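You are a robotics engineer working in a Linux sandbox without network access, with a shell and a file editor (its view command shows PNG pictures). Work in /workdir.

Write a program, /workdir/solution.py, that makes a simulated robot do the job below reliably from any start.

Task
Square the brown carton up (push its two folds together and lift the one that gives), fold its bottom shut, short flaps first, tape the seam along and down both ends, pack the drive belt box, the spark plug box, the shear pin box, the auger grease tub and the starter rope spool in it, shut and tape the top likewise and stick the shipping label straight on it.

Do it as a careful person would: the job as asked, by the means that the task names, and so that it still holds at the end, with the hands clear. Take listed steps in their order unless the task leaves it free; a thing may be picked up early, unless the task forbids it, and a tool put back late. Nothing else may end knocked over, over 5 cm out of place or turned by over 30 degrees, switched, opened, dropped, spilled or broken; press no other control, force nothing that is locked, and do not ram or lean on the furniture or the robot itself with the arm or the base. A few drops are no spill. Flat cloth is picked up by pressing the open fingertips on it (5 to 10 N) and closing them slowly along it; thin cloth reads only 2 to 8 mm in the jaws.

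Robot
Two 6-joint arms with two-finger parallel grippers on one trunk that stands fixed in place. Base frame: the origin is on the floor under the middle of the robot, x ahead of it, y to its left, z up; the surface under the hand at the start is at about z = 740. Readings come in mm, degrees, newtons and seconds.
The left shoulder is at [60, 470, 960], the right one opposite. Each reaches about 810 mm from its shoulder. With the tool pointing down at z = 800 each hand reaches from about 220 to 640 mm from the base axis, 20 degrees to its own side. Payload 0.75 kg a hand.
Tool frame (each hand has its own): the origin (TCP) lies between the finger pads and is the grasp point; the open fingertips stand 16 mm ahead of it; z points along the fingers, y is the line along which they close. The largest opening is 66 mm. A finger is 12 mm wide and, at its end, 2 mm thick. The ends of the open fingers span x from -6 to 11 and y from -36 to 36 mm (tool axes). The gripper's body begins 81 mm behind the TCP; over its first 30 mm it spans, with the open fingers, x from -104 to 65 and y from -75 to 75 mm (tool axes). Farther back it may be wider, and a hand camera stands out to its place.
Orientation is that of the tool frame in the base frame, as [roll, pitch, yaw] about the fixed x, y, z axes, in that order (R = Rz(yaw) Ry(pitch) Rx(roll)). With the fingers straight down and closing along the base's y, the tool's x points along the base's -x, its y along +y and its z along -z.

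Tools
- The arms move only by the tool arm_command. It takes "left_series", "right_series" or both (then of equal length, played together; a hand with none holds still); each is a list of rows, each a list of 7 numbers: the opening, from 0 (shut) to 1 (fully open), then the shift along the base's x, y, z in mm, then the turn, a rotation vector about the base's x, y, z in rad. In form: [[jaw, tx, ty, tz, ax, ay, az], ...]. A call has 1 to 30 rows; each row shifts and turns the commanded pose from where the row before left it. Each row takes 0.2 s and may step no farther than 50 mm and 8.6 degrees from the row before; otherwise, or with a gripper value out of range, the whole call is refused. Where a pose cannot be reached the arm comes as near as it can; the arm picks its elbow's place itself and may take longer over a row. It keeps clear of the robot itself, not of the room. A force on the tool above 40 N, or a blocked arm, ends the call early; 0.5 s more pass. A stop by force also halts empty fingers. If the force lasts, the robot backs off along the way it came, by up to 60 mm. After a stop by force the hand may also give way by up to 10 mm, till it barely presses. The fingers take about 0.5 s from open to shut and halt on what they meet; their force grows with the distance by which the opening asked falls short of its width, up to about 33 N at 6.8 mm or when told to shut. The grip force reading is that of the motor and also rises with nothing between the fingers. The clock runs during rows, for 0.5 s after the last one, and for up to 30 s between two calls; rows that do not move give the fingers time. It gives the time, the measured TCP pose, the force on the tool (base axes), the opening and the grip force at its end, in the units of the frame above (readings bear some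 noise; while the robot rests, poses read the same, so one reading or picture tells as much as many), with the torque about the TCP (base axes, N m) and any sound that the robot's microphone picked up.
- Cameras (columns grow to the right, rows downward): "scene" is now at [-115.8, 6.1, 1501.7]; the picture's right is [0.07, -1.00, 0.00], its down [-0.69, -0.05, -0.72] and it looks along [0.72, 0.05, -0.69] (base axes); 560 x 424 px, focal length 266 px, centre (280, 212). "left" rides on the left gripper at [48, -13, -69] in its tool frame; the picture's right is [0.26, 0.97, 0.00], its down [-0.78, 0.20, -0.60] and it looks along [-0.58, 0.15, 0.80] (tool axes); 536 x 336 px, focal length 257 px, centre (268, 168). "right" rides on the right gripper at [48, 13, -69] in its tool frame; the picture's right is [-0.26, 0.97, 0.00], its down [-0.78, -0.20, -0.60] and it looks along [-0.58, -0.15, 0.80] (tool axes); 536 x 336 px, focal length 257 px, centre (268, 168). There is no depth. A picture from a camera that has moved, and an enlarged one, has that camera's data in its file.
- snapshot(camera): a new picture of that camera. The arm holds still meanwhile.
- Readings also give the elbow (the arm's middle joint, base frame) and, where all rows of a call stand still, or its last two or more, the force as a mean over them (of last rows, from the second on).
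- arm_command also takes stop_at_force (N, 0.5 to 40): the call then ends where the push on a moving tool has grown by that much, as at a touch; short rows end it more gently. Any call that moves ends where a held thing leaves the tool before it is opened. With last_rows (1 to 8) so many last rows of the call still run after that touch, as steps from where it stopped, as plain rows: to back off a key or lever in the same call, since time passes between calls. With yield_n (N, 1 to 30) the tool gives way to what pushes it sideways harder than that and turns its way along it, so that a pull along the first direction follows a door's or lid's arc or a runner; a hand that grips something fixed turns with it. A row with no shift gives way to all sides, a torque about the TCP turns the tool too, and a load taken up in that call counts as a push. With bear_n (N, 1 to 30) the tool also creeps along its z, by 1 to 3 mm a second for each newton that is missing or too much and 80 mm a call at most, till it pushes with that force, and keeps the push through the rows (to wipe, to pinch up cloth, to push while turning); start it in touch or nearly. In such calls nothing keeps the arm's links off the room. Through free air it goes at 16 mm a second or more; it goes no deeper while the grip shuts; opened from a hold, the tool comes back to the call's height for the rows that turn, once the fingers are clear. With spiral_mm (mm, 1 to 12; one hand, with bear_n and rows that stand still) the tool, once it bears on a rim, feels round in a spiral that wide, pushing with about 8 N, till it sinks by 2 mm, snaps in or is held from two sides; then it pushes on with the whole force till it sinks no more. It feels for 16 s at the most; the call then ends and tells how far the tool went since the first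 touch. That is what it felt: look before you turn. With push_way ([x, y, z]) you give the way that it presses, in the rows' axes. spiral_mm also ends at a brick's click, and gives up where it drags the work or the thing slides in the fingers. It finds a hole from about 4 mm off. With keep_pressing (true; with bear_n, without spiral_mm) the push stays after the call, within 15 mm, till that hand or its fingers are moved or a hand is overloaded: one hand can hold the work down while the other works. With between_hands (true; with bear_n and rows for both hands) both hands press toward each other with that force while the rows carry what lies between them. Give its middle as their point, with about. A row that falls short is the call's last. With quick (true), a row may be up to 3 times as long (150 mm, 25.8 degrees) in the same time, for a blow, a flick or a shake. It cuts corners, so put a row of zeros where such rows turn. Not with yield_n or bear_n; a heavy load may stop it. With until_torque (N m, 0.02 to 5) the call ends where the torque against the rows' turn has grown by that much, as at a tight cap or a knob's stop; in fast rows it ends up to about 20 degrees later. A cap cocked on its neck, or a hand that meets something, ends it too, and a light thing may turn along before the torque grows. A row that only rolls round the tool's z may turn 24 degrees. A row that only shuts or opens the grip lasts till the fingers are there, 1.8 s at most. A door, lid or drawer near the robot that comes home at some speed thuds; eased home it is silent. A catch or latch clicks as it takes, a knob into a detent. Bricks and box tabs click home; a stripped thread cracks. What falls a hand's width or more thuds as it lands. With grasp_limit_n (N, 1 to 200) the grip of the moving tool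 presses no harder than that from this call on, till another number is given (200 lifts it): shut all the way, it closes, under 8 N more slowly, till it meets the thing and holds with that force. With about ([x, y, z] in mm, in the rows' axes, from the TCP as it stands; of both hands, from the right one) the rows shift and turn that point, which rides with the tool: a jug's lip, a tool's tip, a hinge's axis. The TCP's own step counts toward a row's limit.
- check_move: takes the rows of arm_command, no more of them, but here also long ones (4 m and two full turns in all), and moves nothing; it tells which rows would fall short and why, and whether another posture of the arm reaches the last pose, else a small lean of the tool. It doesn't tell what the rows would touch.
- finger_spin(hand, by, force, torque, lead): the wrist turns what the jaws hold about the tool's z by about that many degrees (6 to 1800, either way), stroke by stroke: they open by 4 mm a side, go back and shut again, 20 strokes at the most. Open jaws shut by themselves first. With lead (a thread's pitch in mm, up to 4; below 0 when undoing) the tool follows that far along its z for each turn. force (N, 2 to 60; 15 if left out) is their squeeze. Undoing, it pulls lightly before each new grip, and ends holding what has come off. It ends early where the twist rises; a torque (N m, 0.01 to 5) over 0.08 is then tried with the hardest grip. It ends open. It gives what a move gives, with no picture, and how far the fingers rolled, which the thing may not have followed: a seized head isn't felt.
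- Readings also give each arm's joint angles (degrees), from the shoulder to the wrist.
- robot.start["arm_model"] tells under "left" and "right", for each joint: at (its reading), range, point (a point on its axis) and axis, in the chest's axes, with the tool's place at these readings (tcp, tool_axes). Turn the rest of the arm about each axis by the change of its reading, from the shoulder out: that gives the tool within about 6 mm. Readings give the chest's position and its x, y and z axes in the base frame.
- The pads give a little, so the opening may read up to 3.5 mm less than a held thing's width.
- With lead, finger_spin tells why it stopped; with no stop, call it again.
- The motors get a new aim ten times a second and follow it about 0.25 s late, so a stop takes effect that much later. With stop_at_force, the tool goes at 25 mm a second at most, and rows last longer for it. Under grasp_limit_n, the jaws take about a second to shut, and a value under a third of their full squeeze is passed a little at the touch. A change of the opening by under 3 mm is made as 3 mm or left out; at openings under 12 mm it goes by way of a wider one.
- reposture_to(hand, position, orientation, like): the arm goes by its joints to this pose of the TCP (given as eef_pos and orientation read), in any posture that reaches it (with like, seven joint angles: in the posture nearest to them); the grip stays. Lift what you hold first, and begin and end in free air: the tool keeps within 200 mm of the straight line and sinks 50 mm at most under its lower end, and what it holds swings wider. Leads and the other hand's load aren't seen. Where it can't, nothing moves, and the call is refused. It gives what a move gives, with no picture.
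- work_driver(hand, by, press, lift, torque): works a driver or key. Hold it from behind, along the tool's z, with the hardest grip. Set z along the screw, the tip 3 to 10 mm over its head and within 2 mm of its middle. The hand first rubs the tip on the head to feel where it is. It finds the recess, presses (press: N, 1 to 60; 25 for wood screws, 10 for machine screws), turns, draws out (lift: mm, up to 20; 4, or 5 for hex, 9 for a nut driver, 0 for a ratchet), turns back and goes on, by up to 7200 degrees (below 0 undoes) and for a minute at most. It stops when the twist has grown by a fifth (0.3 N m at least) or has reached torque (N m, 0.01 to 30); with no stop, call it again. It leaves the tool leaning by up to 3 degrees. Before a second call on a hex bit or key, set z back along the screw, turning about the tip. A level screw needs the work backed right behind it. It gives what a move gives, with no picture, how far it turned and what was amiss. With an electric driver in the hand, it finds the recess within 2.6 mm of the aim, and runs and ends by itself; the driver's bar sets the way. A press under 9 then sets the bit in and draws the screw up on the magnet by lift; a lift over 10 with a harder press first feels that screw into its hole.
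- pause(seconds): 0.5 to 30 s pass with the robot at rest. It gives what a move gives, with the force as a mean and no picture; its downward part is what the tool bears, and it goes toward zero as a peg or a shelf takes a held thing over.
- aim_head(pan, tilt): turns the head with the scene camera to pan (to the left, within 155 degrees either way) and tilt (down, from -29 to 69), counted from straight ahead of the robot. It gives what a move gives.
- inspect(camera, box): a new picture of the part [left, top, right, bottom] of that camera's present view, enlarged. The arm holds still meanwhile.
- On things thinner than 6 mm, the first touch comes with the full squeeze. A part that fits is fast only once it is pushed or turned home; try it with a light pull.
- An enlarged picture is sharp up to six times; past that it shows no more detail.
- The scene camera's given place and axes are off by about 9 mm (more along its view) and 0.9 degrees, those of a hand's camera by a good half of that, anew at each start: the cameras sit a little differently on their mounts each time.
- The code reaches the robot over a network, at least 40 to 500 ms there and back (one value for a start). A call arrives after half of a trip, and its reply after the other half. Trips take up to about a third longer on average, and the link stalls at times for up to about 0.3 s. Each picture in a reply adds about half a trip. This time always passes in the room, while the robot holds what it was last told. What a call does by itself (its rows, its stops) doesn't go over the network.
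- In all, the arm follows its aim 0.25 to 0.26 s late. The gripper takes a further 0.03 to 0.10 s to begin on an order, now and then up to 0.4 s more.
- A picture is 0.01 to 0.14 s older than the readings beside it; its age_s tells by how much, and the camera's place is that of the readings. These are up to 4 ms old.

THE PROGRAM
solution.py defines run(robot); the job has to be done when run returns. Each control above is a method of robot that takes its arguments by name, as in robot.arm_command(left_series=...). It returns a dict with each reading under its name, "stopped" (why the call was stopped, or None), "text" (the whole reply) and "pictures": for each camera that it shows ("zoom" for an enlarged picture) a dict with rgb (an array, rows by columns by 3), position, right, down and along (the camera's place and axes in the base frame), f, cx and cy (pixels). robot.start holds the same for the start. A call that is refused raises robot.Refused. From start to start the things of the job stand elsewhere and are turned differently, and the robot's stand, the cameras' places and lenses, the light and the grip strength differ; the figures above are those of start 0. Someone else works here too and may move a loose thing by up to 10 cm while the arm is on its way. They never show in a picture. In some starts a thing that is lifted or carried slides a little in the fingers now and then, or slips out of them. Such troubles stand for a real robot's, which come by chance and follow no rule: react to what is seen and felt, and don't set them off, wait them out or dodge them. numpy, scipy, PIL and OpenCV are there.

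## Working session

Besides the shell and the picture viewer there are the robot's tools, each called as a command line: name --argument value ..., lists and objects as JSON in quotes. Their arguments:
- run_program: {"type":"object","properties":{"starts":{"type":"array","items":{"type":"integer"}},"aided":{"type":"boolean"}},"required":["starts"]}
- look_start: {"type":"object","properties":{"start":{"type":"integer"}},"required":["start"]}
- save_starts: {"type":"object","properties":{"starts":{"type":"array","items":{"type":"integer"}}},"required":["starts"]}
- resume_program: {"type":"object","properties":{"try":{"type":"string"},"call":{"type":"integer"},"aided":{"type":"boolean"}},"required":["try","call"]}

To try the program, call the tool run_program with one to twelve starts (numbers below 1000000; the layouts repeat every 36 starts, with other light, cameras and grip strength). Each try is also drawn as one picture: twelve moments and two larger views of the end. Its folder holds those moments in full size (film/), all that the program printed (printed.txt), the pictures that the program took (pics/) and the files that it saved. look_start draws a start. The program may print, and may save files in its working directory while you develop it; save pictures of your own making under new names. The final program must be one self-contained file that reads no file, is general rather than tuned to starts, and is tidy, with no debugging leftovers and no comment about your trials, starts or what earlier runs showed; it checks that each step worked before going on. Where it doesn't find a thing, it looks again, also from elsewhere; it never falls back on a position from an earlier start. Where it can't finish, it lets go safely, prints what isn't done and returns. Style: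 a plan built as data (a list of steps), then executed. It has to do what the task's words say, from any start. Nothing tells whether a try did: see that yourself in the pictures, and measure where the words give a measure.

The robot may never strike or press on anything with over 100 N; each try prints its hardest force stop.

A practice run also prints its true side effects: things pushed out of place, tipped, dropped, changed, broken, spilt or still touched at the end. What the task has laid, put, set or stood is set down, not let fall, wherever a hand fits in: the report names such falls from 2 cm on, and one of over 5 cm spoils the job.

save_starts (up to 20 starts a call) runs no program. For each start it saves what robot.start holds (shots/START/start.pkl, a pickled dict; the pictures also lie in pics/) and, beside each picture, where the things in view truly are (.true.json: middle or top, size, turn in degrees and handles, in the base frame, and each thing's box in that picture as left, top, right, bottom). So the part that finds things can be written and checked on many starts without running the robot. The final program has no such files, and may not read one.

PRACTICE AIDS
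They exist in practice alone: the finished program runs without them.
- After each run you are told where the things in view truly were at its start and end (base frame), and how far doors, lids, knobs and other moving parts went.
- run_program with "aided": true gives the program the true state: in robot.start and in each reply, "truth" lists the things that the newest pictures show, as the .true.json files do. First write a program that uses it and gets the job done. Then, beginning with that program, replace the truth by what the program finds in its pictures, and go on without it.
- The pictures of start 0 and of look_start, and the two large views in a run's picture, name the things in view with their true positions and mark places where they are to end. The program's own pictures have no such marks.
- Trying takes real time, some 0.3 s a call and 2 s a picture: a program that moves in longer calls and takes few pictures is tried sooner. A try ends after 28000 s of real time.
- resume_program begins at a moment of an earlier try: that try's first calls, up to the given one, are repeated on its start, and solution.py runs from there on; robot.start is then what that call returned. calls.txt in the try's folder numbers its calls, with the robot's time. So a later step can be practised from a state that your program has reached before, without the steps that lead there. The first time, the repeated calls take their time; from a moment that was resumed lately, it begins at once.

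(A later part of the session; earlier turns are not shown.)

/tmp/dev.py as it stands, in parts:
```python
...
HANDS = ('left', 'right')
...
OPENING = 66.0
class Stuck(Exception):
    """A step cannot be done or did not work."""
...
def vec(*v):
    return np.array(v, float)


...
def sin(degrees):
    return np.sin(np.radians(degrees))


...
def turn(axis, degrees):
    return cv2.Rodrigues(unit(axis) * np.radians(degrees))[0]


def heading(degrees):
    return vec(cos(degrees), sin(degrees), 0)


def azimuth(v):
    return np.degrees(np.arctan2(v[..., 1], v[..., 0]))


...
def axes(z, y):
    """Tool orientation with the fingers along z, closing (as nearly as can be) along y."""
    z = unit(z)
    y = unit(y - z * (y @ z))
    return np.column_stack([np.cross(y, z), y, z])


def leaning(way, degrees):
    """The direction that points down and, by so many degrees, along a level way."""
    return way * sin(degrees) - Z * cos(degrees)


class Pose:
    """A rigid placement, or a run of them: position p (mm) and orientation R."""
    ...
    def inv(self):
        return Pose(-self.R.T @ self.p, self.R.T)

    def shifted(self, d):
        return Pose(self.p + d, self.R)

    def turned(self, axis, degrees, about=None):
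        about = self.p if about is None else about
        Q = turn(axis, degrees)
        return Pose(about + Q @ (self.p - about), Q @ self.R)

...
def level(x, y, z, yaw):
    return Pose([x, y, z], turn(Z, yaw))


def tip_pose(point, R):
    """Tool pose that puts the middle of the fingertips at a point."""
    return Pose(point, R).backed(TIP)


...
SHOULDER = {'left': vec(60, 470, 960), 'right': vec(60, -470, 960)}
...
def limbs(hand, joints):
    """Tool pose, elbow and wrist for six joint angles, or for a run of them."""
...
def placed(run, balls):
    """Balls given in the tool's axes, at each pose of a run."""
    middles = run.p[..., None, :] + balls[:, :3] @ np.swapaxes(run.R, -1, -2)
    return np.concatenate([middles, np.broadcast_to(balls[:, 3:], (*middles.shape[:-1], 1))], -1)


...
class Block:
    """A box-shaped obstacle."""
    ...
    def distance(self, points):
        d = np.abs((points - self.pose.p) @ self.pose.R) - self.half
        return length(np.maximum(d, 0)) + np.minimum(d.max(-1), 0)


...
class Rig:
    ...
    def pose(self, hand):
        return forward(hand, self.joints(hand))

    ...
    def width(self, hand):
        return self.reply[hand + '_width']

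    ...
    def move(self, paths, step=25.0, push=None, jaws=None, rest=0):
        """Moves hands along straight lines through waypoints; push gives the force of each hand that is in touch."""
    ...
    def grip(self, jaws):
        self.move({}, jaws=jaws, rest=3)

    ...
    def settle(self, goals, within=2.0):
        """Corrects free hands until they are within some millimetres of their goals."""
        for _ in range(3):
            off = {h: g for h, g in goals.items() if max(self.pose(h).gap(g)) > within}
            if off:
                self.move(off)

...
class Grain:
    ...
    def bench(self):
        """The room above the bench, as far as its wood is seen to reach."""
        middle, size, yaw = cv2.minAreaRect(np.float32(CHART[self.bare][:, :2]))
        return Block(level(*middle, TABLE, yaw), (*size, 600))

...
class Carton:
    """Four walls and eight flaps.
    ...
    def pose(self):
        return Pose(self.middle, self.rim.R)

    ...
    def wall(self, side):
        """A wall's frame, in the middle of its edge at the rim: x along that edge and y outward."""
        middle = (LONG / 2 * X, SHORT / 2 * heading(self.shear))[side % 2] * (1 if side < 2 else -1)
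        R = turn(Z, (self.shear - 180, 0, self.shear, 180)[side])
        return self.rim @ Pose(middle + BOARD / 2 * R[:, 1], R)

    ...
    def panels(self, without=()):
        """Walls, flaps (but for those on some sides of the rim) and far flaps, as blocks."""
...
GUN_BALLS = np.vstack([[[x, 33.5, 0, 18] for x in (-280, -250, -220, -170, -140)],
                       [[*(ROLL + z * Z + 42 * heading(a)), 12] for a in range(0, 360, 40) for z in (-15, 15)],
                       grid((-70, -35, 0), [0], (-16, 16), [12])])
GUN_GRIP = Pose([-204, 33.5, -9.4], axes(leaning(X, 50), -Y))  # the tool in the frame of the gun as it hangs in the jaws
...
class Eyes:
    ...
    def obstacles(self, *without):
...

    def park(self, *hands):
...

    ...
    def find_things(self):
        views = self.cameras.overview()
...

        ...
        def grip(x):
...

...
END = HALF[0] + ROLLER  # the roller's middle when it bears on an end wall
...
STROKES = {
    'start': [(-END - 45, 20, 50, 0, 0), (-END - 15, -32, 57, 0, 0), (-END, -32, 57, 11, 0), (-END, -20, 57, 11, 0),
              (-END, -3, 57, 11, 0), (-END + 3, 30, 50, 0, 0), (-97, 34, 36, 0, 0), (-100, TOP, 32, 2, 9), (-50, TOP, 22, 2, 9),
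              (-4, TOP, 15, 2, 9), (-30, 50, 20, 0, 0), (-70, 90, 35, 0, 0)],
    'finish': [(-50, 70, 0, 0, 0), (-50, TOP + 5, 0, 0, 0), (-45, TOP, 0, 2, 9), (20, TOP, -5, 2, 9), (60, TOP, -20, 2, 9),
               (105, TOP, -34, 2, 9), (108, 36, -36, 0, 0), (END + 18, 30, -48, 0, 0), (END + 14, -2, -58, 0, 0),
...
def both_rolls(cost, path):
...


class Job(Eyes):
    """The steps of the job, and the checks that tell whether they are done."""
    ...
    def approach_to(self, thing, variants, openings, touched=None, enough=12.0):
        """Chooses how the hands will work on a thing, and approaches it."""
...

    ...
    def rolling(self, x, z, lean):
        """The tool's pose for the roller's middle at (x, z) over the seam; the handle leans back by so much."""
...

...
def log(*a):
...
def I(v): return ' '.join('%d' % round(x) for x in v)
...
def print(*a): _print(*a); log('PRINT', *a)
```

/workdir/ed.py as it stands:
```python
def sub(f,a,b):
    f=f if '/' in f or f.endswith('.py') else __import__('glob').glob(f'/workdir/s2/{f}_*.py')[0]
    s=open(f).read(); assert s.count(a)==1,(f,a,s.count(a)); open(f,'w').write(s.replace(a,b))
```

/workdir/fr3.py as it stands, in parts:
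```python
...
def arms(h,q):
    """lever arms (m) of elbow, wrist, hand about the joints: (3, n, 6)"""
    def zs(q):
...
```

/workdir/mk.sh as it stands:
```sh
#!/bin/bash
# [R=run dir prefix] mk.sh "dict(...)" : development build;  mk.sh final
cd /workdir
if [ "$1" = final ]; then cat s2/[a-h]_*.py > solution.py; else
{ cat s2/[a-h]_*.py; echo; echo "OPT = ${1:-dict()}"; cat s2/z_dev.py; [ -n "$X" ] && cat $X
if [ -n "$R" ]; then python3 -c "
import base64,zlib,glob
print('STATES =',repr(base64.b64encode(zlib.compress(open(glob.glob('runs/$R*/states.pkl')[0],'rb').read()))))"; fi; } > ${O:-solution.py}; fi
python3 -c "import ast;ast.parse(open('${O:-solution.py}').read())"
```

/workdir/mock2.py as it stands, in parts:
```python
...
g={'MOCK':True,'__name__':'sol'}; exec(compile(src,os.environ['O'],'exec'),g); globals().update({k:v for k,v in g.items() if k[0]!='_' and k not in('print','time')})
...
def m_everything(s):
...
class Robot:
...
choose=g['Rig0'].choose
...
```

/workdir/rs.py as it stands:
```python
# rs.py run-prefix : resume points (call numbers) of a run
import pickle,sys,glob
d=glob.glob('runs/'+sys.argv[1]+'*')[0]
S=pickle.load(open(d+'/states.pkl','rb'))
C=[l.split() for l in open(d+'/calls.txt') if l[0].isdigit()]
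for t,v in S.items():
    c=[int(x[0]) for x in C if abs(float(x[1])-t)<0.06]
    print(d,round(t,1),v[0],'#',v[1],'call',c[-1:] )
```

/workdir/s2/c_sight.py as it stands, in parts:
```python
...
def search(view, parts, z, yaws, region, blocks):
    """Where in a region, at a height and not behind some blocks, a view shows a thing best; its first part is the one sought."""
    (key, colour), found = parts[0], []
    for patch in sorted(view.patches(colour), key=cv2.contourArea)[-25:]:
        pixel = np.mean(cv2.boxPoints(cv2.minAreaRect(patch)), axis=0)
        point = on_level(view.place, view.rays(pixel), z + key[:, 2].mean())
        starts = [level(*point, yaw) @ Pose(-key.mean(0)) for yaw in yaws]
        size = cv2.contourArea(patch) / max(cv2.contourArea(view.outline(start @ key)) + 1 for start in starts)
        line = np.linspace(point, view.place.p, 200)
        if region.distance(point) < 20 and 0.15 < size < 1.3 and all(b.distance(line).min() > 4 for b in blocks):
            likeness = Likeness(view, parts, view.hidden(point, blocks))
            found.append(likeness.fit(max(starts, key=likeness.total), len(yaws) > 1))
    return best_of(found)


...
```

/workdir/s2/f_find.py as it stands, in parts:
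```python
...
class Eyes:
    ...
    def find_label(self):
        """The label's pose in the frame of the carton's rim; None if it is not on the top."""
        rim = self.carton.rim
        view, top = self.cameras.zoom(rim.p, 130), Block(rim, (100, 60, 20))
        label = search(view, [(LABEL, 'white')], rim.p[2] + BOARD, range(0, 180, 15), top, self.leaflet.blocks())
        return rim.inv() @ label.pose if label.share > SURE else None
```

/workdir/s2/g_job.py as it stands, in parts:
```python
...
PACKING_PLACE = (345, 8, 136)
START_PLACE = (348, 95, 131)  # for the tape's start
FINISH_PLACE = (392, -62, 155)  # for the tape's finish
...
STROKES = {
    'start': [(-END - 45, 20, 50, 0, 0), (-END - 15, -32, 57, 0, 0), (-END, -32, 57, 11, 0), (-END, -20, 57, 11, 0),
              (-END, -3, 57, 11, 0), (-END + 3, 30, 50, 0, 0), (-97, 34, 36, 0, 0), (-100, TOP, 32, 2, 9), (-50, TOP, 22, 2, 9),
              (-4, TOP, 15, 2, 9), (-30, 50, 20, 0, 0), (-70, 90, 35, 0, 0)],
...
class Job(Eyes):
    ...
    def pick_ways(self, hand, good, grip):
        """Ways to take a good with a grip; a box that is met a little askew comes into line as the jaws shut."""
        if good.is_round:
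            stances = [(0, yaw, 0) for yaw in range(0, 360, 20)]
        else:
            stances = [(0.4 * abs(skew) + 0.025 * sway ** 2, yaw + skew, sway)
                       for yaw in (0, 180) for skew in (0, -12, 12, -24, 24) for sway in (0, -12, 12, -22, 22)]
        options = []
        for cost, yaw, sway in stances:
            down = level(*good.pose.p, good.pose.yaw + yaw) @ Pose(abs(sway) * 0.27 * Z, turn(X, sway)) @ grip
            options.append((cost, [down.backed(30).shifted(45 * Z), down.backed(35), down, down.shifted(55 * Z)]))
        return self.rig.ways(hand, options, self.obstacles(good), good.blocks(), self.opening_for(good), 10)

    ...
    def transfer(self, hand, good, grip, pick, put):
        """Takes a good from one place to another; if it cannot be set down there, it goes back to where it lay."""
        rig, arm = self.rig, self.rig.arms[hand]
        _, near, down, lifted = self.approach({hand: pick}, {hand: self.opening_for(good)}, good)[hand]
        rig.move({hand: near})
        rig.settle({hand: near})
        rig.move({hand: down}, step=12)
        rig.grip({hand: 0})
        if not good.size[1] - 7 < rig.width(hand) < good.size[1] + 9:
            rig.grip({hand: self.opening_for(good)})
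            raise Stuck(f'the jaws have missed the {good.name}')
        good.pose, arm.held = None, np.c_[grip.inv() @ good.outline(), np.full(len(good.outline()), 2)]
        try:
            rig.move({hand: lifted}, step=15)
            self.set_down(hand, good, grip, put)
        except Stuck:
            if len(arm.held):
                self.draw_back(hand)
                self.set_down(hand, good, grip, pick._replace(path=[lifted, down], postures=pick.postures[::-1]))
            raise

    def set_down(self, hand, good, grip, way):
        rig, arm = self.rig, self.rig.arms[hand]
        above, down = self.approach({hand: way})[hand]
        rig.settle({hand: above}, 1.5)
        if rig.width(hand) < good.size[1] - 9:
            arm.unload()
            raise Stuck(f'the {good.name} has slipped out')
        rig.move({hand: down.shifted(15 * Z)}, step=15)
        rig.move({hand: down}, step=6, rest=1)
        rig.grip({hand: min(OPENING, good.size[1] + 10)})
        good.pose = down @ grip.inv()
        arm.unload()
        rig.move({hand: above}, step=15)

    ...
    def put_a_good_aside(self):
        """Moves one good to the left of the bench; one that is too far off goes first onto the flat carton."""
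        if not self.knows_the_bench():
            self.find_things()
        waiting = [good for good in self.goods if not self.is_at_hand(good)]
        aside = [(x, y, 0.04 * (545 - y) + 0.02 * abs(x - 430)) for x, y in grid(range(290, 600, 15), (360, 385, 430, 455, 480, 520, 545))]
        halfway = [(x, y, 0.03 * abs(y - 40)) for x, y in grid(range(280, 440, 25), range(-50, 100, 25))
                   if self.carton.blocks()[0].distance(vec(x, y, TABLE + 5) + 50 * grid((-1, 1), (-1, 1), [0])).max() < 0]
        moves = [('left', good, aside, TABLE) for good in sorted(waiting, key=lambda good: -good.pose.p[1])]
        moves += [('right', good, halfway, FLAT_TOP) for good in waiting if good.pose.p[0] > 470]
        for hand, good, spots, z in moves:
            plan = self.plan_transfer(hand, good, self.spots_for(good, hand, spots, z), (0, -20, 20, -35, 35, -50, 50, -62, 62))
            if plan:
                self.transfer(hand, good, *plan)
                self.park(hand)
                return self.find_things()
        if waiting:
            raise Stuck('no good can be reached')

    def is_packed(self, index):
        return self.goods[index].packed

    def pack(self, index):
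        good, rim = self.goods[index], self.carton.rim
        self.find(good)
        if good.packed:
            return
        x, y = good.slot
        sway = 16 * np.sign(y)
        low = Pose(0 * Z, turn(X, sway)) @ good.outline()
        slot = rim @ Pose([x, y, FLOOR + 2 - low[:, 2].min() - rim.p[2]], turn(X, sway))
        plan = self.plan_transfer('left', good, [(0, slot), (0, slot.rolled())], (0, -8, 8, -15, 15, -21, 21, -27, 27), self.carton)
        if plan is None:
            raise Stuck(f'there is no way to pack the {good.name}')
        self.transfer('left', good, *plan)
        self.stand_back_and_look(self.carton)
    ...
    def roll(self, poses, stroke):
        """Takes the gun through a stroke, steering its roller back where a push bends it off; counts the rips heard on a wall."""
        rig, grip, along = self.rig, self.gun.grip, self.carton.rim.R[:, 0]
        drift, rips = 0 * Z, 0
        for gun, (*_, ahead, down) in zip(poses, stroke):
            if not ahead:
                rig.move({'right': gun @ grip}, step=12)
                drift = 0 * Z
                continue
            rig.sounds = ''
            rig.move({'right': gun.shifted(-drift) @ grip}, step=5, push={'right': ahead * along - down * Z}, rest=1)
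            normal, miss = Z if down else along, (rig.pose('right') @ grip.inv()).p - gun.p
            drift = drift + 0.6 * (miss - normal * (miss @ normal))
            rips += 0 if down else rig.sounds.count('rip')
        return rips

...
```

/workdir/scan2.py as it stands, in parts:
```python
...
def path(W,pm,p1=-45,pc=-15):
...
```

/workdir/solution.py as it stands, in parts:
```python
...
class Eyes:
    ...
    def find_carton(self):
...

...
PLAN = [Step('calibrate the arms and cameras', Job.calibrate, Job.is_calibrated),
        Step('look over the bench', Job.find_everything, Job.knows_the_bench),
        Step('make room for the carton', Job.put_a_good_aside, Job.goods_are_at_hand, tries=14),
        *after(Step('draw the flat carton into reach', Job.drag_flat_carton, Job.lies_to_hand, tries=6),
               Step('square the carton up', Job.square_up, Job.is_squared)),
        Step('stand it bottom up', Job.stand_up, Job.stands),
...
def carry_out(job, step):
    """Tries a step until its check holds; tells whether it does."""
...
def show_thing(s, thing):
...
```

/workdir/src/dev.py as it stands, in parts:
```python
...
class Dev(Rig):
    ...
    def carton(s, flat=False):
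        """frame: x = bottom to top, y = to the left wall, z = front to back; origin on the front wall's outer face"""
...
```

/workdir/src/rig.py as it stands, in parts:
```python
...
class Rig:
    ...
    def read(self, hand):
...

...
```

```bash
cd /workdir; cat > scan_start.py <<'EOF'
import os; os.environ['OMP_NUM_THREADS']='1'
from mock2 import *
os.chdir('/tmp'); g['Rig0'].choose=choose
def torque(h,q,load):
    run,el,wr=limbs(h,q+0.01*np.eye(7,6)); w=8*el[:,2]+17.5*wr[:,2]+(5.5+load)*run.p[:,2]; return -np.degrees(w[1]-w[6])/10
jobs=[]
os.chdir('/workdir')
for k in range(36):
    r=Robot(k); j=Job(r); j.rig.T={t['name']:t for t in r.T}; m_everything(j)
    for x in j.goods: x.pose=None
    j.gun.pose=None; jobs.append(j)
os.chdir('/tmp')
if sys.argv[1]=='list':
    for k,j in enumerate(jobs): print(k,I([*j.feeder.pose.p[:2],j.feeder.pose.yaw]),'|',I([*j.leaflet.pose.p[:2],j.leaflet.pose.yaw]))
    sys.exit()
S=[(-END - 30, 25, 50, 0, 0), (-END - 14, -35, 57, 0, 0), (-END, -35, 57, 11, 0), (-END, -20, 57, 11, 0),
              (-END, 5, 57, 11, 0), (-END + 3, 30, 50, 0, 0), *STROKES['start'][6:]]
def ev(j,place,z,droop):
    c=j.carton=Carton(level(*place[:2],z,place[2]),90,[88,53,88,53],[0 if z>900 else 90]*4); rim=c.rim; rig=j.rig
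    j.gun.grip=GUN_GRIP.turned(Y,50-droop).shifted(vec(-2,0,0)); rig.arms['right'].held=placed(j.gun.grip.inv(),GUN_BALLS)
    holds = [(0.2 * abs(lean - 30), [rim @ tip_pose(vec(45, 0, z), axes(leaning(-X, lean), Y)) for z in (85, 3)]) for lean in (30, 20, 40)]
    rolls = [(0.5 * abs(more), [j.rolling(x, z, lean + more) for x, z, lean, *_ in S]) for more in (0, -4, 4, -8, 8)]
    try: ch=rig.choose([{'left': [o for h in holds for o in both_rolls(*h)], 'right': rolls}], j.obstacles(c), c.panels(without=range(4)), {'left':66,'right':0}, 10)
    except Stuck: return -1,-1,0,0
    more=[m for m,(c_,p) in zip((0,-4,4,-8,8),rolls) if p is ch['right'].path][0]
    return ch['left'].margin,ch['right'].margin,max(torque('right',q,4.5) for q in ch['right'].postures),more
if __name__=='__main__':
  ks=eval(sys.argv[1])
  print(np.degrees(np.arcsin(GUN_GRIP.turned(Y,-5).R[0,2])))
  for place in eval(sys.argv[2]):
    print(place,' | '.join(' '.join('%d/%d/%.1f/%d'%ev(jobs[k],place,z,55) for k in ks) for z in (916,844)),flush=True)
EOF
python3 scan_start.py list
```

```text
0 565 -275 0 | 720 25 0
1 565 -375 0 | 710 -56 0
2 514 -250 12 | 665 132 0
3 451 -316 10 | 615 -132 0
4 609 -373 -15 | 705 -60 0
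5 436 -360 -9 | 670 -44 0
6 515 -325 0 | 675 30 0
7 517 -362 18 | 675 30 0
8 612 -409 -11 | 675 30 0
9 584 -224 -23 | 675 30 0
10 571 -274 -8 | 675 30 0
11 703 -266 -5 | 675 30 0
12 565 -325 0 | 675 30 0
13 618 -436 19 | 675 30 0
14 565 -325 0 | 675 30 0
15 587 -446 -20 | 675 30 0
16 580 -445 16 | 621 -27 -7
17 653 -327 8 | 675 30 0
18 567 -380 2 | 675 30 0
19 553 -369 -2 | 675 30 0
20 501 -301 -13 | 675 30 0
21 565 -312 -1 | 675 30 0
22 515 -275 0 | 675 30 0
23 508 -327 -36 | 675 30 0
24 515 -275 0 | 675 30 0
25 581 -237 18 | 675 30 0
26 645 -336 -31 | 675 30 0
27 559 -314 24 | 675 30 0
28 474 -314 4 | 675 30 0
29 551 -354 -10 | 675 30 0
30 615 -375 0 | 675 30 0
31 508 -265 13 | 675 30 0
32 460 -314 10 | 675 30 0
33 570 -353 -2 | 675 30 0
34 610 -383 10 | 651 -14 -2
35 565 -425 0 | 675 30 0
```

```bash
cd /workdir; python3 scan_start.py "[3,9,2,16,25]" "[(348,y,m) for y in (95,70,45) for m in (119,123,127,131,135)]"
```

```text
55.0
(348, 95, 119) 10/10/15.8/0 10/10/15.8/0 10/10/15.8/0 10/10/15.8/0 10/10/15.8/0 | 10/10/15.8/0 10/10/15.8/0 10/8/15.8/0 10/10/15.8/0 10/10/15.8/0
(348, 95, 123) 10/10/16.1/0 10/10/16.1/0 10/10/16.1/0 10/10/16.1/0 10/10/16.1/0 | 10/10/16.0/0 10/10/16.0/0 10/10/16.0/0 10/10/16.0/0 10/10/16.0/0
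(348, 95, 127) 10/10/16.3/0 10/10/16.3/0 10/10/16.3/0 10/10/16.3/0 10/10/16.3/0 | 10/10/16.4/0 10/10/16.4/0 10/10/16.4/0 10/10/16.4/0 10/10/16.4/0
(348, 95, 131) 10/10/17.2/0 10/10/17.2/0 10/10/17.2/0 10/10/17.2/0 10/10/17.2/0 | 10/10/17.3/0 10/10/17.3/0 10/10/17.3/0 10/10/17.3/0 10/10/17.3/0
(348, 95, 135) 10/10/18.5/8 10/10/18.5/8 10/10/18.5/8 10/1/18.3/4 10/10/18.5/8 | 10/10/18.3/0 10/10/18.3/0 10/10/18.3/0 10/10/18.1/-4 10/10/18.3/0
(348, 70, 119) 10/10/15.1/0 10/10/15.1/0 10/10/15.1/0 10/10/15.1/0 10/10/15.1/0 | 10/10/15.0/0 10/10/15.0/0 -1/-1/0.0/0 10/10/15.0/0 10/10/15.0/0
(348, 70, 123) 10/10/15.3/0 10/10/15.3/0 10/10/15.3/0 10/10/15.3/0 10/10/15.3/0 | 10/10/15.2/0 10/10/15.2/0 -1/-1/0.0/0 10/10/15.2/0 10/8/15.5/-4
(348, 70, 127) 10/10/15.9/0 10/10/15.9/0 10/10/15.9/0 10/10/15.9/0 10/10/15.9/0 | 10/10/16.1/0 10/10/16.1/0 10/0/16.1/0 10/10/16.1/0 10/8/16.0/-4
(348, 70, 131) 10/10/16.9/0 10/10/16.9/0 10/10/16.9/0 10/10/16.9/0 10/10/16.9/0 | 10/10/17.1/0 10/9/17.1/0 10/7/17.1/0 10/10/17.1/0 10/10/17.1/0
(348, 70, 135) 10/10/17.9/0 10/10/17.9/0 10/10/17.9/0 10/10/17.9/0 10/10/17.9/0 | 10/10/18.0/0 10/10/18.0/0 10/10/18.0/0 10/10/17.8/-4 10/10/18.0/0
(348, 45, 119) 10/10/14.4/0 10/10/14.4/0 10/10/14.4/0 10/10/14.4/0 10/10/14.4/0 | 10/10/14.3/0 10/10/14.3/0 -1/-1/0.0/0 10/10/14.3/0 10/10/14.3/0
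(348, 45, 123) 10/10/14.7/0 10/10/14.7/0 10/10/14.7/0 10/10/14.7/0 10/10/14.7/0 | 10/10/14.9/0 10/10/14.9/0 -1/-1/0.0/0 10/10/14.9/0 -1/-1/0.0/0
(348, 45, 127) 10/10/15.7/0 10/10/15.7/0 10/10/15.7/0 10/10/15.7/0 10/10/15.7/0 | 10/10/15.9/0 10/8/15.9/0 -1/-1/0.0/0 10/10/15.9/0 -1/-1/0.0/0
(348, 45, 131) 10/10/16.7/0 10/10/16.7/0 10/10/16.7/0 10/10/16.7/0 10/10/16.7/0 | 10/10/16.8/0 10/1/16.8/0 -1/-1/0.0/0 10/10/16.8/0 -1/-1/0.0/0
(348, 45, 135) 10/10/17.6/0 10/10/17.6/0 10/10/17.6/0 10/10/17.6/0 10/10/17.6/0 | 8/10/17.7/0 -1/-1/0.0/0 -1/-1/0.0/0 8/10/17.5/-4 -1/-1/0.0/0
```

```bash
cd /workdir; python3 scan_start.py "[3,9,2,16,25,31]" "[(x,y,m) for x in (338,358) for y in (94,116) for m in (122,130)]"; grep -h "slide the carton into reach to start" -A14 runs/08[4-9]*/log.txt | grep "find_carton" | sed 's/.*q [0-9. ]*\([0-9]\{3\} \)/\1/' | cut -c1-30 | head -40 | tr '\n' ';'
```

```text
55.0
(338, 94, 122) 10/10/15.8/0 10/10/15.8/0 10/10/15.8/0 10/10/15.8/0 10/10/15.8/0 10/10/15.8/0 | 10/10/15.7/0 10/10/15.7/0 10/10/15.7/0 10/10/15.7/0 10/10/15.7/0 10/10/15.7/0
(338, 94, 130) 10/10/16.6/0 10/10/16.6/0 10/10/16.6/0 10/10/16.6/0 10/10/16.6/0 10/10/16.6/0 | 10/10/16.8/0 10/10/16.8/0 10/10/16.8/0 10/10/16.8/0 10/10/16.8/0 10/10/16.8/0
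(338, 116, 122) 10/10/16.5/0 10/10/16.5/0 10/10/16.5/0 10/10/16.5/0 10/10/16.5/0 10/10/16.5/0 | 10/10/16.3/0 10/10/16.3/0 10/10/16.3/0 10/10/16.3/0 10/10/16.3/0 10/10/16.3/0
(338, 116, 130) 10/8/17.0/0 10/8/17.0/0 10/8/17.0/0 10/8/17.0/0 10/8/17.0/0 10/8/17.0/0 | 10/10/17.1/0 10/10/17.1/0 10/10/17.1/0 10/10/17.1/0 10/10/17.1/0 10/10/17.1/0
(358, 94, 122) 10/10/16.2/0 10/10/16.2/0 10/10/16.2/0 10/10/16.2/0 10/10/16.2/0 10/10/16.2/0 | 10/10/16.1/0 10/10/16.1/0 10/10/16.1/0 10/10/16.1/0 10/10/16.1/0 10/10/16.1/0
(358, 94, 130) 10/10/17.2/0 10/10/17.2/0 10/10/17.2/0 10/10/17.2/0 10/10/17.2/0 10/10/17.2/0 | 10/10/17.4/0 10/10/17.4/0 10/10/17.4/0 10/10/17.4/0 10/10/17.4/0 10/10/17.4/0
(358, 116, 122) 10/10/16.9/0 10/10/16.9/0 10/10/16.9/0 10/10/16.9/0 10/10/16.9/0 10/10/16.9/0 | 10/10/16.7/0 10/10/16.7/0 10/10/16.7/0 10/10/16.7/0 10/10/16.7/0 10/10/16.7/0
(358, 116, 130) 10/10/17.8/8 10/10/17.8/8 10/10/17.8/8 10/10/17.8/8 10/10/17.8/8 10/10/17.8/8 | 10/10/17.6/0 10/10/17.6/0 10/10/17.6/0 10/10/17.6/0 10/10/17.6/0 10/10/17.6/0
916 m134 t88 up1.00 fl [91. 49;916 m132 t88 up1.00 fl [94. 48;844 m134 t92 up1.00 fl [89. 48;916 m131 t88 up1.00 fl [97. 54;844 m133 t92 up1.00 fl [87. 45;916 m133 t88 up1.00 fl [89. 52;844 m133 t92 up1.00 fl [84. 47;916 m133 t88 up1.00 fl [92. 48;916 m133 t88 up1.00 fl [90. 47;844 m133 t92 up1.00 fl [88. 46;916 m133 t88 up1.00 fl [90. 48;916 m131 t88 up1.00 fl [94. 47;844 m131 t92 up1.00 fl [78. 49;916 m133 t88 up1.00 fl [92. 46;844 m134 t92 up1.00 fl [84. 46;
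```

```bash
cd /workdir; python3 - <<'EOF'
import glob,re
for f in sorted(glob.glob('runs/08[2-9]*/log.txt')+glob.glob('runs/07[5-9]*/log.txt')):
    L=open(f).read().split('\n'); tag=''
    for i,l in enumerate(L):
        if l.startswith('=='): tag=l
        if 'from one end' in tag and 'find_gun_in_hand' in l and i+12<len(L) and all(x.startswith('  #') and '|r' in x for x in L[i+1:i+12]):
            o=' '.join(str(x.count('rip')) for x in L[i+1:i+13]); res=[x for x in L[i+12:i+22] if 'tape_lies' in x]
            print(f[5:17],tag.split()[4],o,res[0].split()[-1] if res else '')
EOF
python3 gt.py 089_start38 "one end" | head -12;  python3 gt.py 089_start40 "one end" | head -24
```

```text
084_start36/ bottom 0 0 1 0 0 0 1 3 2 0 0 0 False
084_start45/ bottom 0 0 1 1 0 0 1 2 3 0 0 0 True
084_start45/ top 0 0 1 1 0 0 1 2 2 0 0 0 True
084_start53/ bottom 0 0 1 1 1 0 1 1 3 0 0 0 True
084_start53/ top 0 0 1 1 0 0 1 1 1 0 0 0 True
084_start60/ bottom 0 0 1 1 0 0 1 2 3 0 0 0 True
084_start60/ top 0 0 1 1 0 0 1 2 2 0 0 0 True
087_start37/ bottom 0 0 1 0 1 0 0 1 2 2 0 0 True
087_start42/ bottom 0 0 1 1 1 0 0 1 3 2 0 0 True
087_start42/ top 0 0 1 0 1 0 0 1 0 3 0 0 True
089_start38/ bottom 0 0 1 0 0 1 0 1 3 2 0 0 True
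089_start38/ bottom 0 0 1 0 0 1 0 1 2 2 0 0 True
089_start38/ bottom 0 0 1 0 0 1 0 1 2 2 0 0 True
089_start40/ bottom 0 0 1 1 1 0 0 1 2 3 0 0 True
089_start40/ top 0 0 1 0 1 0 0 1 1 2 0 0 True
089_start83/ bottom 0 0 1 0 1 0 0 1 3 2 0 0 True
089_start83/ top 0 0 1 0 1 0 0 1 2 2 0 0 True
tape the bottom from one end
230 roller -172 5 16 bel -174 3 17 lean 53 droop 55 F 6 10 -6 rim -4 3 0 
231 roller -169 -4 19 bel -171 -5 20 lean 54 droop 55 F 6 11 -6 rim -4 3 0 
233 roller -168 -1 22 bel -171 -3 20 lean 55 droop 55 F 6 10 -6 rim -4 3 0 
234 roller -136 2 -33 bel -137 -1 -34 lean 61 droop 55 F -1 -2 -2 rim -4 3 0 
235 roller -126 2 -37 bel -126 -2 -32 lean 59 droop 54 F -14 -10 -5 rim -4 3 0 rip
236 roller -126 2 -34 bel -123 -1 -25 lean 57 droop 54 F -7 -1 -8 rim -4 3 0 
237 roller -126 3 -17 bel -123 0 -7 lean 57 droop 54 F -8 0 -9 rim -4 3 0 
238 roller -128 2 22 bel -123 -2 32 lean 50 droop 54 F 0 -1 -6 rim -4 3 0 rip
239 roller -103 -2 26 bel -97 -7 34 lean 38 droop 54 F 0 -1 -7 rim -4 3 0 
240 roller -89 3 14 bel -92 5 12 lean 39 droop 56 F -4 -10 4 rim -3 3 0 rip
241 roller -38 -2 15 bel -45 0 11 lean 30 droop 55 F 0 10 -3 rim -3 3 0 rip, rip, rip
tape the bottom from one end
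222 roller -173 -1 17 bel -172 -3 19 lean 50 droop 51 F 5 8 -5 rim -2 0 1 
224 roller -172 -1 15 bel -170 0 18 lean 51 droop 51 F -6 -11 -4 rim -2 0 1 
225 roller -141 -1 -33 bel -140 -1 -31 lean 57 droop 51 F -1 0 -2 rim -2 0 1 
226 roller -126 2 -39 bel -123 0 -35 lean 56 droop 50 F -11 -7 -4 rim -2 0 1 rip
227 roller -127 0 -35 bel -121 0 -25 lean 53 droop 51 F -5 -1 -8 rim -2 0 1 rip
228 roller -126 0 -16 bel -120 -1 -5 lean 53 droop 50 F -5 -2 -9 rim -2 0 1 rip
229 roller -130 -3 21 bel -123 -4 30 lean 48 droop 51 F -1 -2 -8 rim -1 0 1 
230 roller -106 -3 29 bel -96 -3 37 lean 33 droop 51 F -1 -2 -7 rim -1 0 1 
231 roller -87 -2 14 bel -90 1 9 lean 37 droop 51 F -1 2 3 rim -1 0 0 rip
232 roller -40 0 15 bel -46 -1 9 lean 27 droop 50 F -1 9 -2 rim -1 0 0 rip, rip
233 roller 2 -2 14 bel -3 -2 9 lean 19 droop 51 F -2 8 -1 rim -1 0 0 rip, rip, rip
tape the top from one end
491 roller -173 3 21 bel -172 -2 20 lean 50 droop 52 F 3 8 -4 rim -2 -1 -1 
493 roller -170 2 25 bel -170 -3 20 lean 51 droop 51 F 4 8 -4 rim -2 -1 -1 
494 roller -141 4 -32 bel -140 0 -34 lean 58 droop 52 F -1 -2 -2 rim -2 -1 -1 
495 roller -125 6 -36 bel -122 1 -35 lean 56 droop 51 F -11 -8 -7 rim -2 -1 -1 rip
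496 roller -126 3 -31 bel -120 0 -25 lean 53 droop 52 F -6 -1 -8 rim -2 -1 -1 
497 roller -125 2 -8 bel -120 -2 -4 lean 54 droop 52 F -6 -2 -8 rim -2 -1 -1 rip
498 roller -128 -1 26 bel -122 -5 31 lean 48 droop 52 F 0 -1 -7 rim -2 -1 -1 
499 roller -104 2 32 bel -97 -3 35 lean 34 droop 51 F 0 -2 -7 rim -2 -1 -1 
500 roller -85 8 13 bel -89 3 5 lean 37 droop 51 F -2 -2 5 rim -2 -1 -1 rip
501 roller -42 4 14 bel -49 1 6 lean 26 droop 51 F 0 1 -5 rim -2 -1 -1 rip
502 roller 4 2 14 bel -3 -2 7 lean 19 droop 51 F -3 5 0 rim -2 -1 -1 rip, rip
```

```bash
cd /workdir; grep -h "PRINT Trouble" runs/0[6-8]*/log.txt | sed 's/PRINT Trouble as I //' | cut -c1-110 | sort | uniq -c | sort -rn | head -40; grep -l "slipped" runs/*/log.txt; ls runs/089_start40; cat runs/089_start40/printed.txt | tail -5
```

```text
      7 make room for the carton: no good can be reached.
      6 look over the bench: the carton is not to be seen.
      4 tape the bottom from one end: the tape has not taken all along.
      4 square the carton up: a move ended early: stopped in row 3 (left hand): the force on the tool passed its limit
      3 take the label: the hands cannot get there.
      3 pack the spark plug box: the spark plug box seems to have been moved.
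      3 make room for the carton: the jaws have missed the drive belt box.
      3 fold the long bottom flaps: the hands cannot get there.
      3 fold the long bottom flaps: a move ended early: stopped in row 20 (left hand): the arm was blocked; the comman
      2 tape the bottom to the other end: the tape has not taken all along.
      2 tape the bottom to the other end: the hands cannot get there.
      2 pack the spark plug box: reposture_to was refused: it found no way there; nothing moved.
      2 pack the spark plug box: it has been moved.
      2 make room for the carton: the drive belt box seems to have been moved.
      2 fold the short bottom flaps: the hands cannot get there.
      2 fold the long bottom flaps: a move ended early: stopped in row 19 (left hand): the arm was blocked; the comman
      1 tape the bottom from one end: the right hand cannot reach [ 447.    8. 1157.].
      1 tape the bottom from one end: a move ended early: stopped in row 4 (left hand): the force on the tool passed i
      1 tape the bottom from one end: a move ended early: stopped in row 1 (right hand): the arm was blocked; the comm
      1 make room for the carton: the jaws have missed the spark plug box.
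      1 make room for the carton: the jaws have missed the shear pin box.
      1 make room for the carton: a move ended early: stopped in row 4 (left hand): the held thing left the tool; the 
      1 look over the bench: a move ended early: out of reach.
      1 fold the short bottom flaps in: the carton seems to have been moved.
      1 fold the long bottom flaps: a move ended early: stopped in row 18 (left hand): the arm was blocked; the comman
      1 draw back: a move ended early: stopped in row 4 (right hand): the force on the tool passed its limit at 40 N (
calls.txt
film
film.png
hist.pkl
log.txt
looks.pkl
pics
printed.txt
solution.py
states.pkl
Trouble as I make room for the carton: the drive belt box seems to have been moved.
Trouble as I pack the spark plug box: the spark plug box seems to have been moved.
ALL DONE
```

```bash
cd /workdir; grep -l "held thing left" runs/*/log.txt; for f in $(grep -l "held thing left" runs/0[6-8]*/log.txt); do grep -n -B8 -A16 "PRINT.*held thing left" $f | cut -c1-190; done; grep -n -B6 -A10 "missed the shear" runs/0[6-8]*/log.txt | cut -c1-200
```

```text
runs/027_start11/log.txt
runs/079_start3/log.txt
40-   good shear pin box 560 545 755 -> 558 538 754 yaw 0
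41-  #82 |l 319 227 825 e 2 3 1 F 1 -1 2 w56 || 398 -63 746 m102 t2 up0.00 fl [ 0.  0. nan  0.] far [ 0.  0. nan nan] 
42-  #83 |l 315 223 823 e -2 -1 -1 F 1 0 2 w56 
43-  #86 |l 316 223 785 e -1 -1 1 F 1 -2 2 w56 || 398 -63 746 m102 t2 up0.00 fl [ 0.  0. nan nan] far [ 0.  0. nan nan] 
44-  #87 |l 317 224 750 e 0 0 1 F 1 -1 1 w56 
45-  #88 |l 316 225 748 e -1 0 -2 F 2 0 12 w25 
46-   !! clock: 118.1 stopped in row 4 (left hand): the held thing left the tool; the commanded pose is now the measured one
47-  #89 |l 319 224 805 e 2 0 1 F 0 1 0 w0 
48:PRINT Trouble as I make room for the carton: a move ended early: stopped in row 4 (left hand): the held thing left the tool; the commanded pose is now the measured one.
49-  #90 |l 316 223 883 e -2 0 -2 F 0 1 -3 w0 
50-  #91 |l 358 443 1023 e 2 -1 -1 F 1 0 -3 w0 || 398 -63 747 m102 t2 up0.00 fl [nan nan nan  0.] far [nan nan nan nan] 
51-   carton 398 -63 747 m102 t2 up0.00 fl [nan nan nan  0.] far [nan nan nan nan]    expected 398 -63 746 m102 t2 up
52-  #94 |l 317 221 826 e -2 2 2 F 2 -1 2 w56 || 398 -63 746 m102 t2 up0.00 fl [ 0.  0. nan nan] far [ 0.  0. nan nan] 
53-  #95 |l 319 218 823 e 0 -1 -1 F -3 3 2 w56 
54-  #98 |l 319 219 785 e 0 0 1 F 1 -2 1 w56 
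55-  #99 |l 318 219 749 e -1 0 0 F 0 0 3 w56 
56-  #100 |l 318 219 748 e 0 0 0 F 2 0 10 w25 
57-  #101 |l 320 219 804 e 1 0 0 F -1 0 -4 w25 
58-  #102 |l 305 543 811 e 0 -2 1 F 4 1 -2 w25 || 398 -63 747 m102 t2 up0.00 fl [nan nan nan  0.] far [nan nan nan nan] 
59-  #103 |l 303 545 809 e -2 0 -1 F 1 0 2 w25 
60-  #104 |l 305 545 810 e 0 0 0 F -4 -2 -1 w25 
61-  #105 |l 306 545 766 e 1 0 1 F 2 1 1 w25 
62-  #106 |l 304 545 749 e -1 0 -1 F 1 0 1 w25 
63-  #107 |l 304 545 749 e -1 0 0 F 0 0 2 w36 
64-  #108 |l 305 545 810 e 0 0 0 F -2 0 -4 w36 
runs/079_start18/log.txt-52-  #96 |l 357 445 1025 e 1 1 0 F 0 0 -2 w58 
runs/079_start18/log.txt-53-  #99 |l 233 55 826 e 0 1 0 F -2 5 2 w66 || 442 -85 746 m98 t2 up0.00 fl [ 0.  0. nan  0.] far [ 0.  0. nan nan] 
runs/079_start18/log.txt-54-  #102 |l 236 55 786 e 0 -1 1 F -5 3 2 w66 
runs/079_start18/log.txt-55-  #103 |l 216 45 757 e 0 0 -1 F 1 -1 1 w66 
runs/079_start18/log.txt-56-  #104 |l 215 44 757 e 0 -1 0 F 3 0 9 w48 
runs/079_start18/log.txt-57-  #105 |l 215 45 756 e 0 1 -1 F 2 -1 5 w66 
runs/079_start18/log.txt:58:PRINT Trouble as I make room for the carton: the jaws have missed the shear pin box.
runs/079_start18/log.txt-59-  #106 |l 244 61 826 e 1 0 2 F -1 0 -3 w66 
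runs/079_start18/log.txt-60-  #107 |l 355 443 1023 e -1 -1 -1 F 5 -1 1 w66 || 442 -85 746 m98 t2 up0.00 fl [nan nan nan  0.] far [nan nan nan nan] 
runs/079_start18/log.txt-61-   carton 442 -85 746 m98 t2 up0.00 fl [nan nan -0.  0.] far [nan nan nan nan]    expected 442 -85 746 m98 t2 up0
runs/079_start18/log.txt-62-   good shear pin box 218 47 754 -> 217 42 754 yaw -10
runs/079_start18/log.txt-63-  #110 |l 231 51 827 e 1 2 2 F -3 4 0 w66 || 442 -85 746 m98 t2 up0.00 fl [ 0.  0. -0.  0.] far [ 0.  0. nan nan] 
runs/079_start18/log.txt-64-  #111 |l 230 48 825 e 0 -1 0 F -4 5 1 w66 
runs/079_start18/log.txt-65-  #114 |l 231 52 783 e -2 2 -1 F 0 0 2 w66 || 442 -85 746 m98 t2 up0.00 fl [ 0.  0. nan  0.] far [ 0.  0. nan nan] 
runs/079_start18/log.txt-66-  #115 |l 233 51 781 e 0 1 -2 F 0 -1 -2 w66 
runs/079_start18/log.txt-67-  #116 |l 234 50 785 e 1 -1 1 F 2 -5 -4 w66 
runs/079_start18/log.txt-68-  #117 |l 216 40 758 e 1 0 2 F 1 -1 2 w66 
```

```bash
cd /workdir; cat > /tmp/e1.py <<'EOF'
from ed import sub
sub('g', "START_PLACE = (348, 95, 131)", "START_PLACE = (346, 102, 125)")
sub('g', """    'start': [(-END - 45, 20, 50, 0, 0), (-END - 15, -32, 57, 0, 0), (-END, -32, 57, 11, 0), (-END, -20, 57, 11, 0),
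              (-END, -3, 57, 11, 0),""", """    'start': [(-END - 40, 20, 50, 0, 0), (-END - 15, -32, 57, 0, 0), (-END, -32, 57, 11, 0), (-END, -18, 57, 11, 0),
              (-END, 2, 57, 11, 0),""")
sub('g', """where a push bends it off; counts the rips heard on a wall.\"\"\"
        rig, grip, along = self.rig, self.gun.grip, self.carton.rim.R[:, 0]
        drift, rips = 0 * Z, 0
        for gun, (*_, ahead, down) in zip(poses, stroke):
            if not ahead:""", """where a push bends it off.

        Gives the number of rips heard before the roller bears on the top: tape is drawn off only once its end has taken.
        \"\"\"
        rig, grip, along = self.rig, self.gun.grip, self.carton.rim.R[:, 0]
        drift, rips, rig.sounds = 0 * Z, [], ''
        for gun, (*_, ahead, down) in zip(poses, stroke):
            if down:
                rips.append(rig.sounds.count('rip'))
            if not ahead:""")
sub('g', """            rig.sounds = ''
            rig.move({'right': gun.shifted""", """            rig.move({'right': gun.shifted""")
sub('g', """            rips += 0 if down else rig.sounds.count('rip')
        return rips""", """        return rips[0]""")
sub('g', "Pose(abs(sway) * 0.27 * Z, turn(X, sway))", "Pose(max(0, OPENING / 2 * abs(sin(sway)) - 9) * Z, turn(X, sway))")
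sub('g', """        rig.move({hand: down}, step=12)
        rig.grip({hand: 0})
        if not good.size[1] - 7 < rig.width(hand) < good.size[1] + 9:""", """        rig.move({hand: down}, step=12)
        rig.settle({hand: down}, 3.5)
        rig.grip({hand: 0})
        if not any(-7 < rig.width(hand) - side < 9 for side in good.size[1:]):""")
sub('g', "if rig.width(hand) < good.size[1] - 9:", "if rig.width(hand) < min(good.size) - 9:")
sub('g', """        if waiting:
            raise Stuck('no good can be reached')
""", """        if waiting:
            self.draw_nearer(max(waiting, key=lambda good: good.pose.p[0]))

    def draw_nearer(self, good):
        \"\"\"Presses shut fingertips on a good that the jaws cannot take, and drags it toward the shoulder.\"\"\"
        variants = []
        for hand in HANDS:
            way = heading(azimuth(good.pose.p - SHOULDER[hand]))
            top = good.pose.p + good.size[2] / 2 * Z + 4 * way
            spots = [top + 45 * Z, top, top - 90 * way, top - 90 * way + 45 * Z]
            if self.cameras.bench.distance(spots[-1]) < -70:
                variants.append({hand: [option for lean in (20, 35, 48, 60) for option in both_rolls(
                    0.2 * lean, [tip_pose(spot, axes(leaning(way, lean), np.cross(Z, way))) for spot in spots])]})
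        (hand, path), = self.approach_to(good, variants, 0).items()
        self.rig.move({hand: path[1:3]}, step=8, push={hand: -8 * Z})
        self.rig.move({hand: path[3]}, step=10)
        self.park(hand)
        self.find_things()
""")
sub('c', "if region.distance(point) < 20 and", "if region.distance(point) < -5 and")
sub('f', "Block(rim, (100, 60, 20))", "Block(rim, (150, 110, 60))")
EOF
python3 /tmp/e1.py 2>&1 || (cp /tmp/e1.py ./_e.py; python3 _e.py; rm _e.py); grep -n "region.distance\|150, 110" s2/*.py; cat x_gun.py; python3 rs.py 089_start37; cat mockall.sh
```

```text
s2/c_sight.py:179:        if region.distance(point) < -5 and 0.15 < size < 1.3 and all(b.distance(line).min() > 4 for b in blocks):
s2/f_find.py:201:        view, top = self.cameras.zoom(rim.p, 130), Block(rim, (150, 110, 60))
def experiment(job):
    rig=job.rig
    def T():
        if 'red tape gun' not in rig.now: return None
        P=rig.pose('right'); g=true_gun(rig.now['red tape gun'],-P.R[:,1]).inv()@P
        return I(g.p)+' droop %.0f'%np.degrees(np.arcsin(g.R[0,2]))+' ff %.0f w %.1f'%(rig.reply['right_finger_force'],rig.width('right'))
    lim=Rig0.limit_grip
    def limit(s,h,f):
        a=T(); lim(s,h,f); print('limit',f,a,'->',T())
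    Rig.limit_grip=limit
    print('carton',show_carton(job.carton)[:24],'|',show_carton(true_carton(rig.T))[:24]); print([show_thing(job,t).split('err')[-1] for t in (job.gun,job.feeder,*job.goods)])
    rig.tag='take the tape gun'
    try:
        job.take_gun(); g=job.gun.grip; print('seen',I(g.p),'droop %.0f'%np.degrees(np.arcsin(g.R[0,2])),'true',T())
        job.put_gun_back(); print(show_thing(job,job.gun))
    except Stuck as e: print('STUCK',e)
runs/089_start37 0.0 ('calibrate the arms and cameras', 0) # 0 call []
runs/089_start37 71.1 ('make room for the carton', 2) # 43 call [36]
#!/bin/bash
cd /workdir; (python3 mock2.py $(seq 0 17) > /tmp/m1.txt 2>&1 &  python3 mock2.py $(seq 18 35) > /tmp/m2.txt 2>&1; wait); cat /tmp/m1.txt /tmp/m2.txt | tr '\n' ' ' | sed 's/-- /\n/g' > /tmp/m.txt
grep -v "^[0-9]* ALL DONE" /tmp/m.txt | cut -c1-250; echo; echo done: $(grep -c "ALL DONE" /tmp/m.txt) label slides: $(grep -l "reach to label it" /tmp/mock/*/log.txt | xargs -I{} sh -c "grep -A1 'reach to label it' {} | tail -1" | grep -vc '^==')
```

```bash
cd /workdir; grep -n " 150.6 \| 206.7 \| 171.9 " runs/089_start37/calls.txt; cat > x_far.py <<'EOF'
def experiment(job):
    job.rig.tag = 'far'
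    job.find_carton(); job.find_things()
    belt = job.goods[0]; job.goods = [belt] + [g for g in job.goods[1:]]
    is_at_hand = Job.is_at_hand
    Job.is_at_hand = lambda s, g: g is not belt or is_at_hand(s, g)
    print('done', carry_out(job, PLAN[2]._replace(tries=4)), show_thing(job, belt))
EOF
R=089_start37 X=x_far.py ./mk.sh "dict(until='make room for the carton')"; python3 - <<'EOF'
import re
s=open('/workdir/solution.py').read()
print(len(s))
EOF
```

```text
91:91 150.6 s arm_command
105:105 171.9 s arm_command
127:127 206.7 s arm_command
128617
```

resume_program --try "089_start37" --call 91 --aided true

```text
start 37: the program ran to its end; ended at 181 s after 22 calls; force stops 0; side effects: none; picture: runs/090_start37/film.png
truly, at the start (base frame, mm): brown carton middle [420.0, -30.0, 742.0], turned -90.0 degrees; drive belt box middle [629.0, 228.0, 753.0], turned 94.0 degrees; brown carton inside top [375.0, -30.0, 818.0], turned -90.0 degrees; spark plug box middle [302.0, 290.0, 752.0], turned 116.0 degrees; shear pin box middle [448.0, 153.0, 754.0], turned 47.0 degrees; auger grease tub middle [603.0, 82.0, 758.0], turned -11.0 degrees; starter rope spool middle [474.0, 320.0, 755.0], turned 6.0 degrees; shipping label middle [565.0, -375.0, 815.0], turned -90.0 degrees; brown carton back bottom flap middle [331.0, -180.0, 751.0], turned to 0.0 degrees (shut 90.0, open 0.0); brown carton back wall middle [420.0, -180.0, 751.0], turned to 178.0 degrees (shut 90.0, open 0.0); brown carton front bottom flap middle [331.0, -30.0, 742.0], turned to 0.0 degrees (shut 90.0, open 0.0); brown carton left bottom flap middle [335.0, 5.0, 748.0], turned to 0.0 degrees (shut 90.0, open 0.0); brown carton left wall middle [420.0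, 5.0, 748.0], turned to 2.0 degrees (shut 90.0, open 0.0); brown carton back top flap middle [509.0, -180.0, 751.0], turned to 0.0 degrees (shut 90.0, open 0.0); brown carton front top flap middle [509.0, -30.0, 742.0], turned to 0.0 degrees (shut 90.0, open 0.0); brown carton left top flap middle [505.0, 5.0, 748.0], turned to 0.0 degrees (shut 90.0, open 0.0)
truly, at the end (base frame, mm): drive belt box middle [429.0, 435.0, 753.0], turned -8.0 degrees; brown carton inside top [375.0, -30.0, 818.0], turned -90.0 degrees; spark plug box middle [548.0, 547.0, 752.0], turned -172.0 degrees; shear pin box middle [448.0, 153.0, 754.0], turned 47.0 degrees; auger grease tub middle [603.0, 82.0, 758.0], turned -11.0 degrees; starter rope spool middle [432.0, 550.0, 755.0], turned 38.0 degrees; shipping label middle [565.0, -375.0, 815.0], turned -90.0 degrees; red tape gun middle [424.0, -516.0, 769.0], turned 10.0 degrees; label feeder middle [591.0, -375.0, 777.0], turned -90.0 degrees; brown carton right wall middle [420.0, -215.0, 744.0], turned to 2.0 degrees (shut 90.0, open 0.0); brown carton back bottom flap middle [331.0, -180.0, 751.0], turned to 0.0 degrees (shut 90.0, open 0.0); brown carton back wall middle [420.0, -180.0, 751.0], turned to 178.0 degrees (shut 90.0, open 0.0); brown carton back top flap middle [509.0, -180.0, 751.0], turned to 0.0 degrees (shut 90.0, open 0.0)
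truly, parts that move: brown carton back bottom flap turns from 90 (shut) to 0 (open) degrees: 0 at the start, 0 to 0 on the way, 0 at the end; brown carton back wall turns from 90 (shut) to 0 (open) degrees: 178 at the start, 178 to 178 on the way, 178 at the end; brown carton front bottom flap turns from 90 (shut) to 0 (open) degrees: 0 at the start, 0 to 0 on the way, 0 at the end; brown carton left bottom flap turns from 90 (shut) to 0 (open) degrees: 0 at the start, 0 to 0 on the way, 0 at the end; brown carton left wall turns from 90 (shut) to 0 (open) degrees: 2 at the start, 2 to 2 on the way, 2 at the end; brown carton back top flap turns from 90 (shut) to 0 (open) degrees: 0 at the start, 0 to 0 on the way, 0 at the end; brown carton front top flap turns from 90 (shut) to 0 (open) degrees: 0 at the start, 0 to 0 on the way, 0 at the end; brown carton left top flap turns from 90 (shut) to 0 (open) degrees: 0 at the start, 0 to 0 on the way, 0 at the end
done True drive belt box 427 434 753 172 err -2 -1 0 0
```

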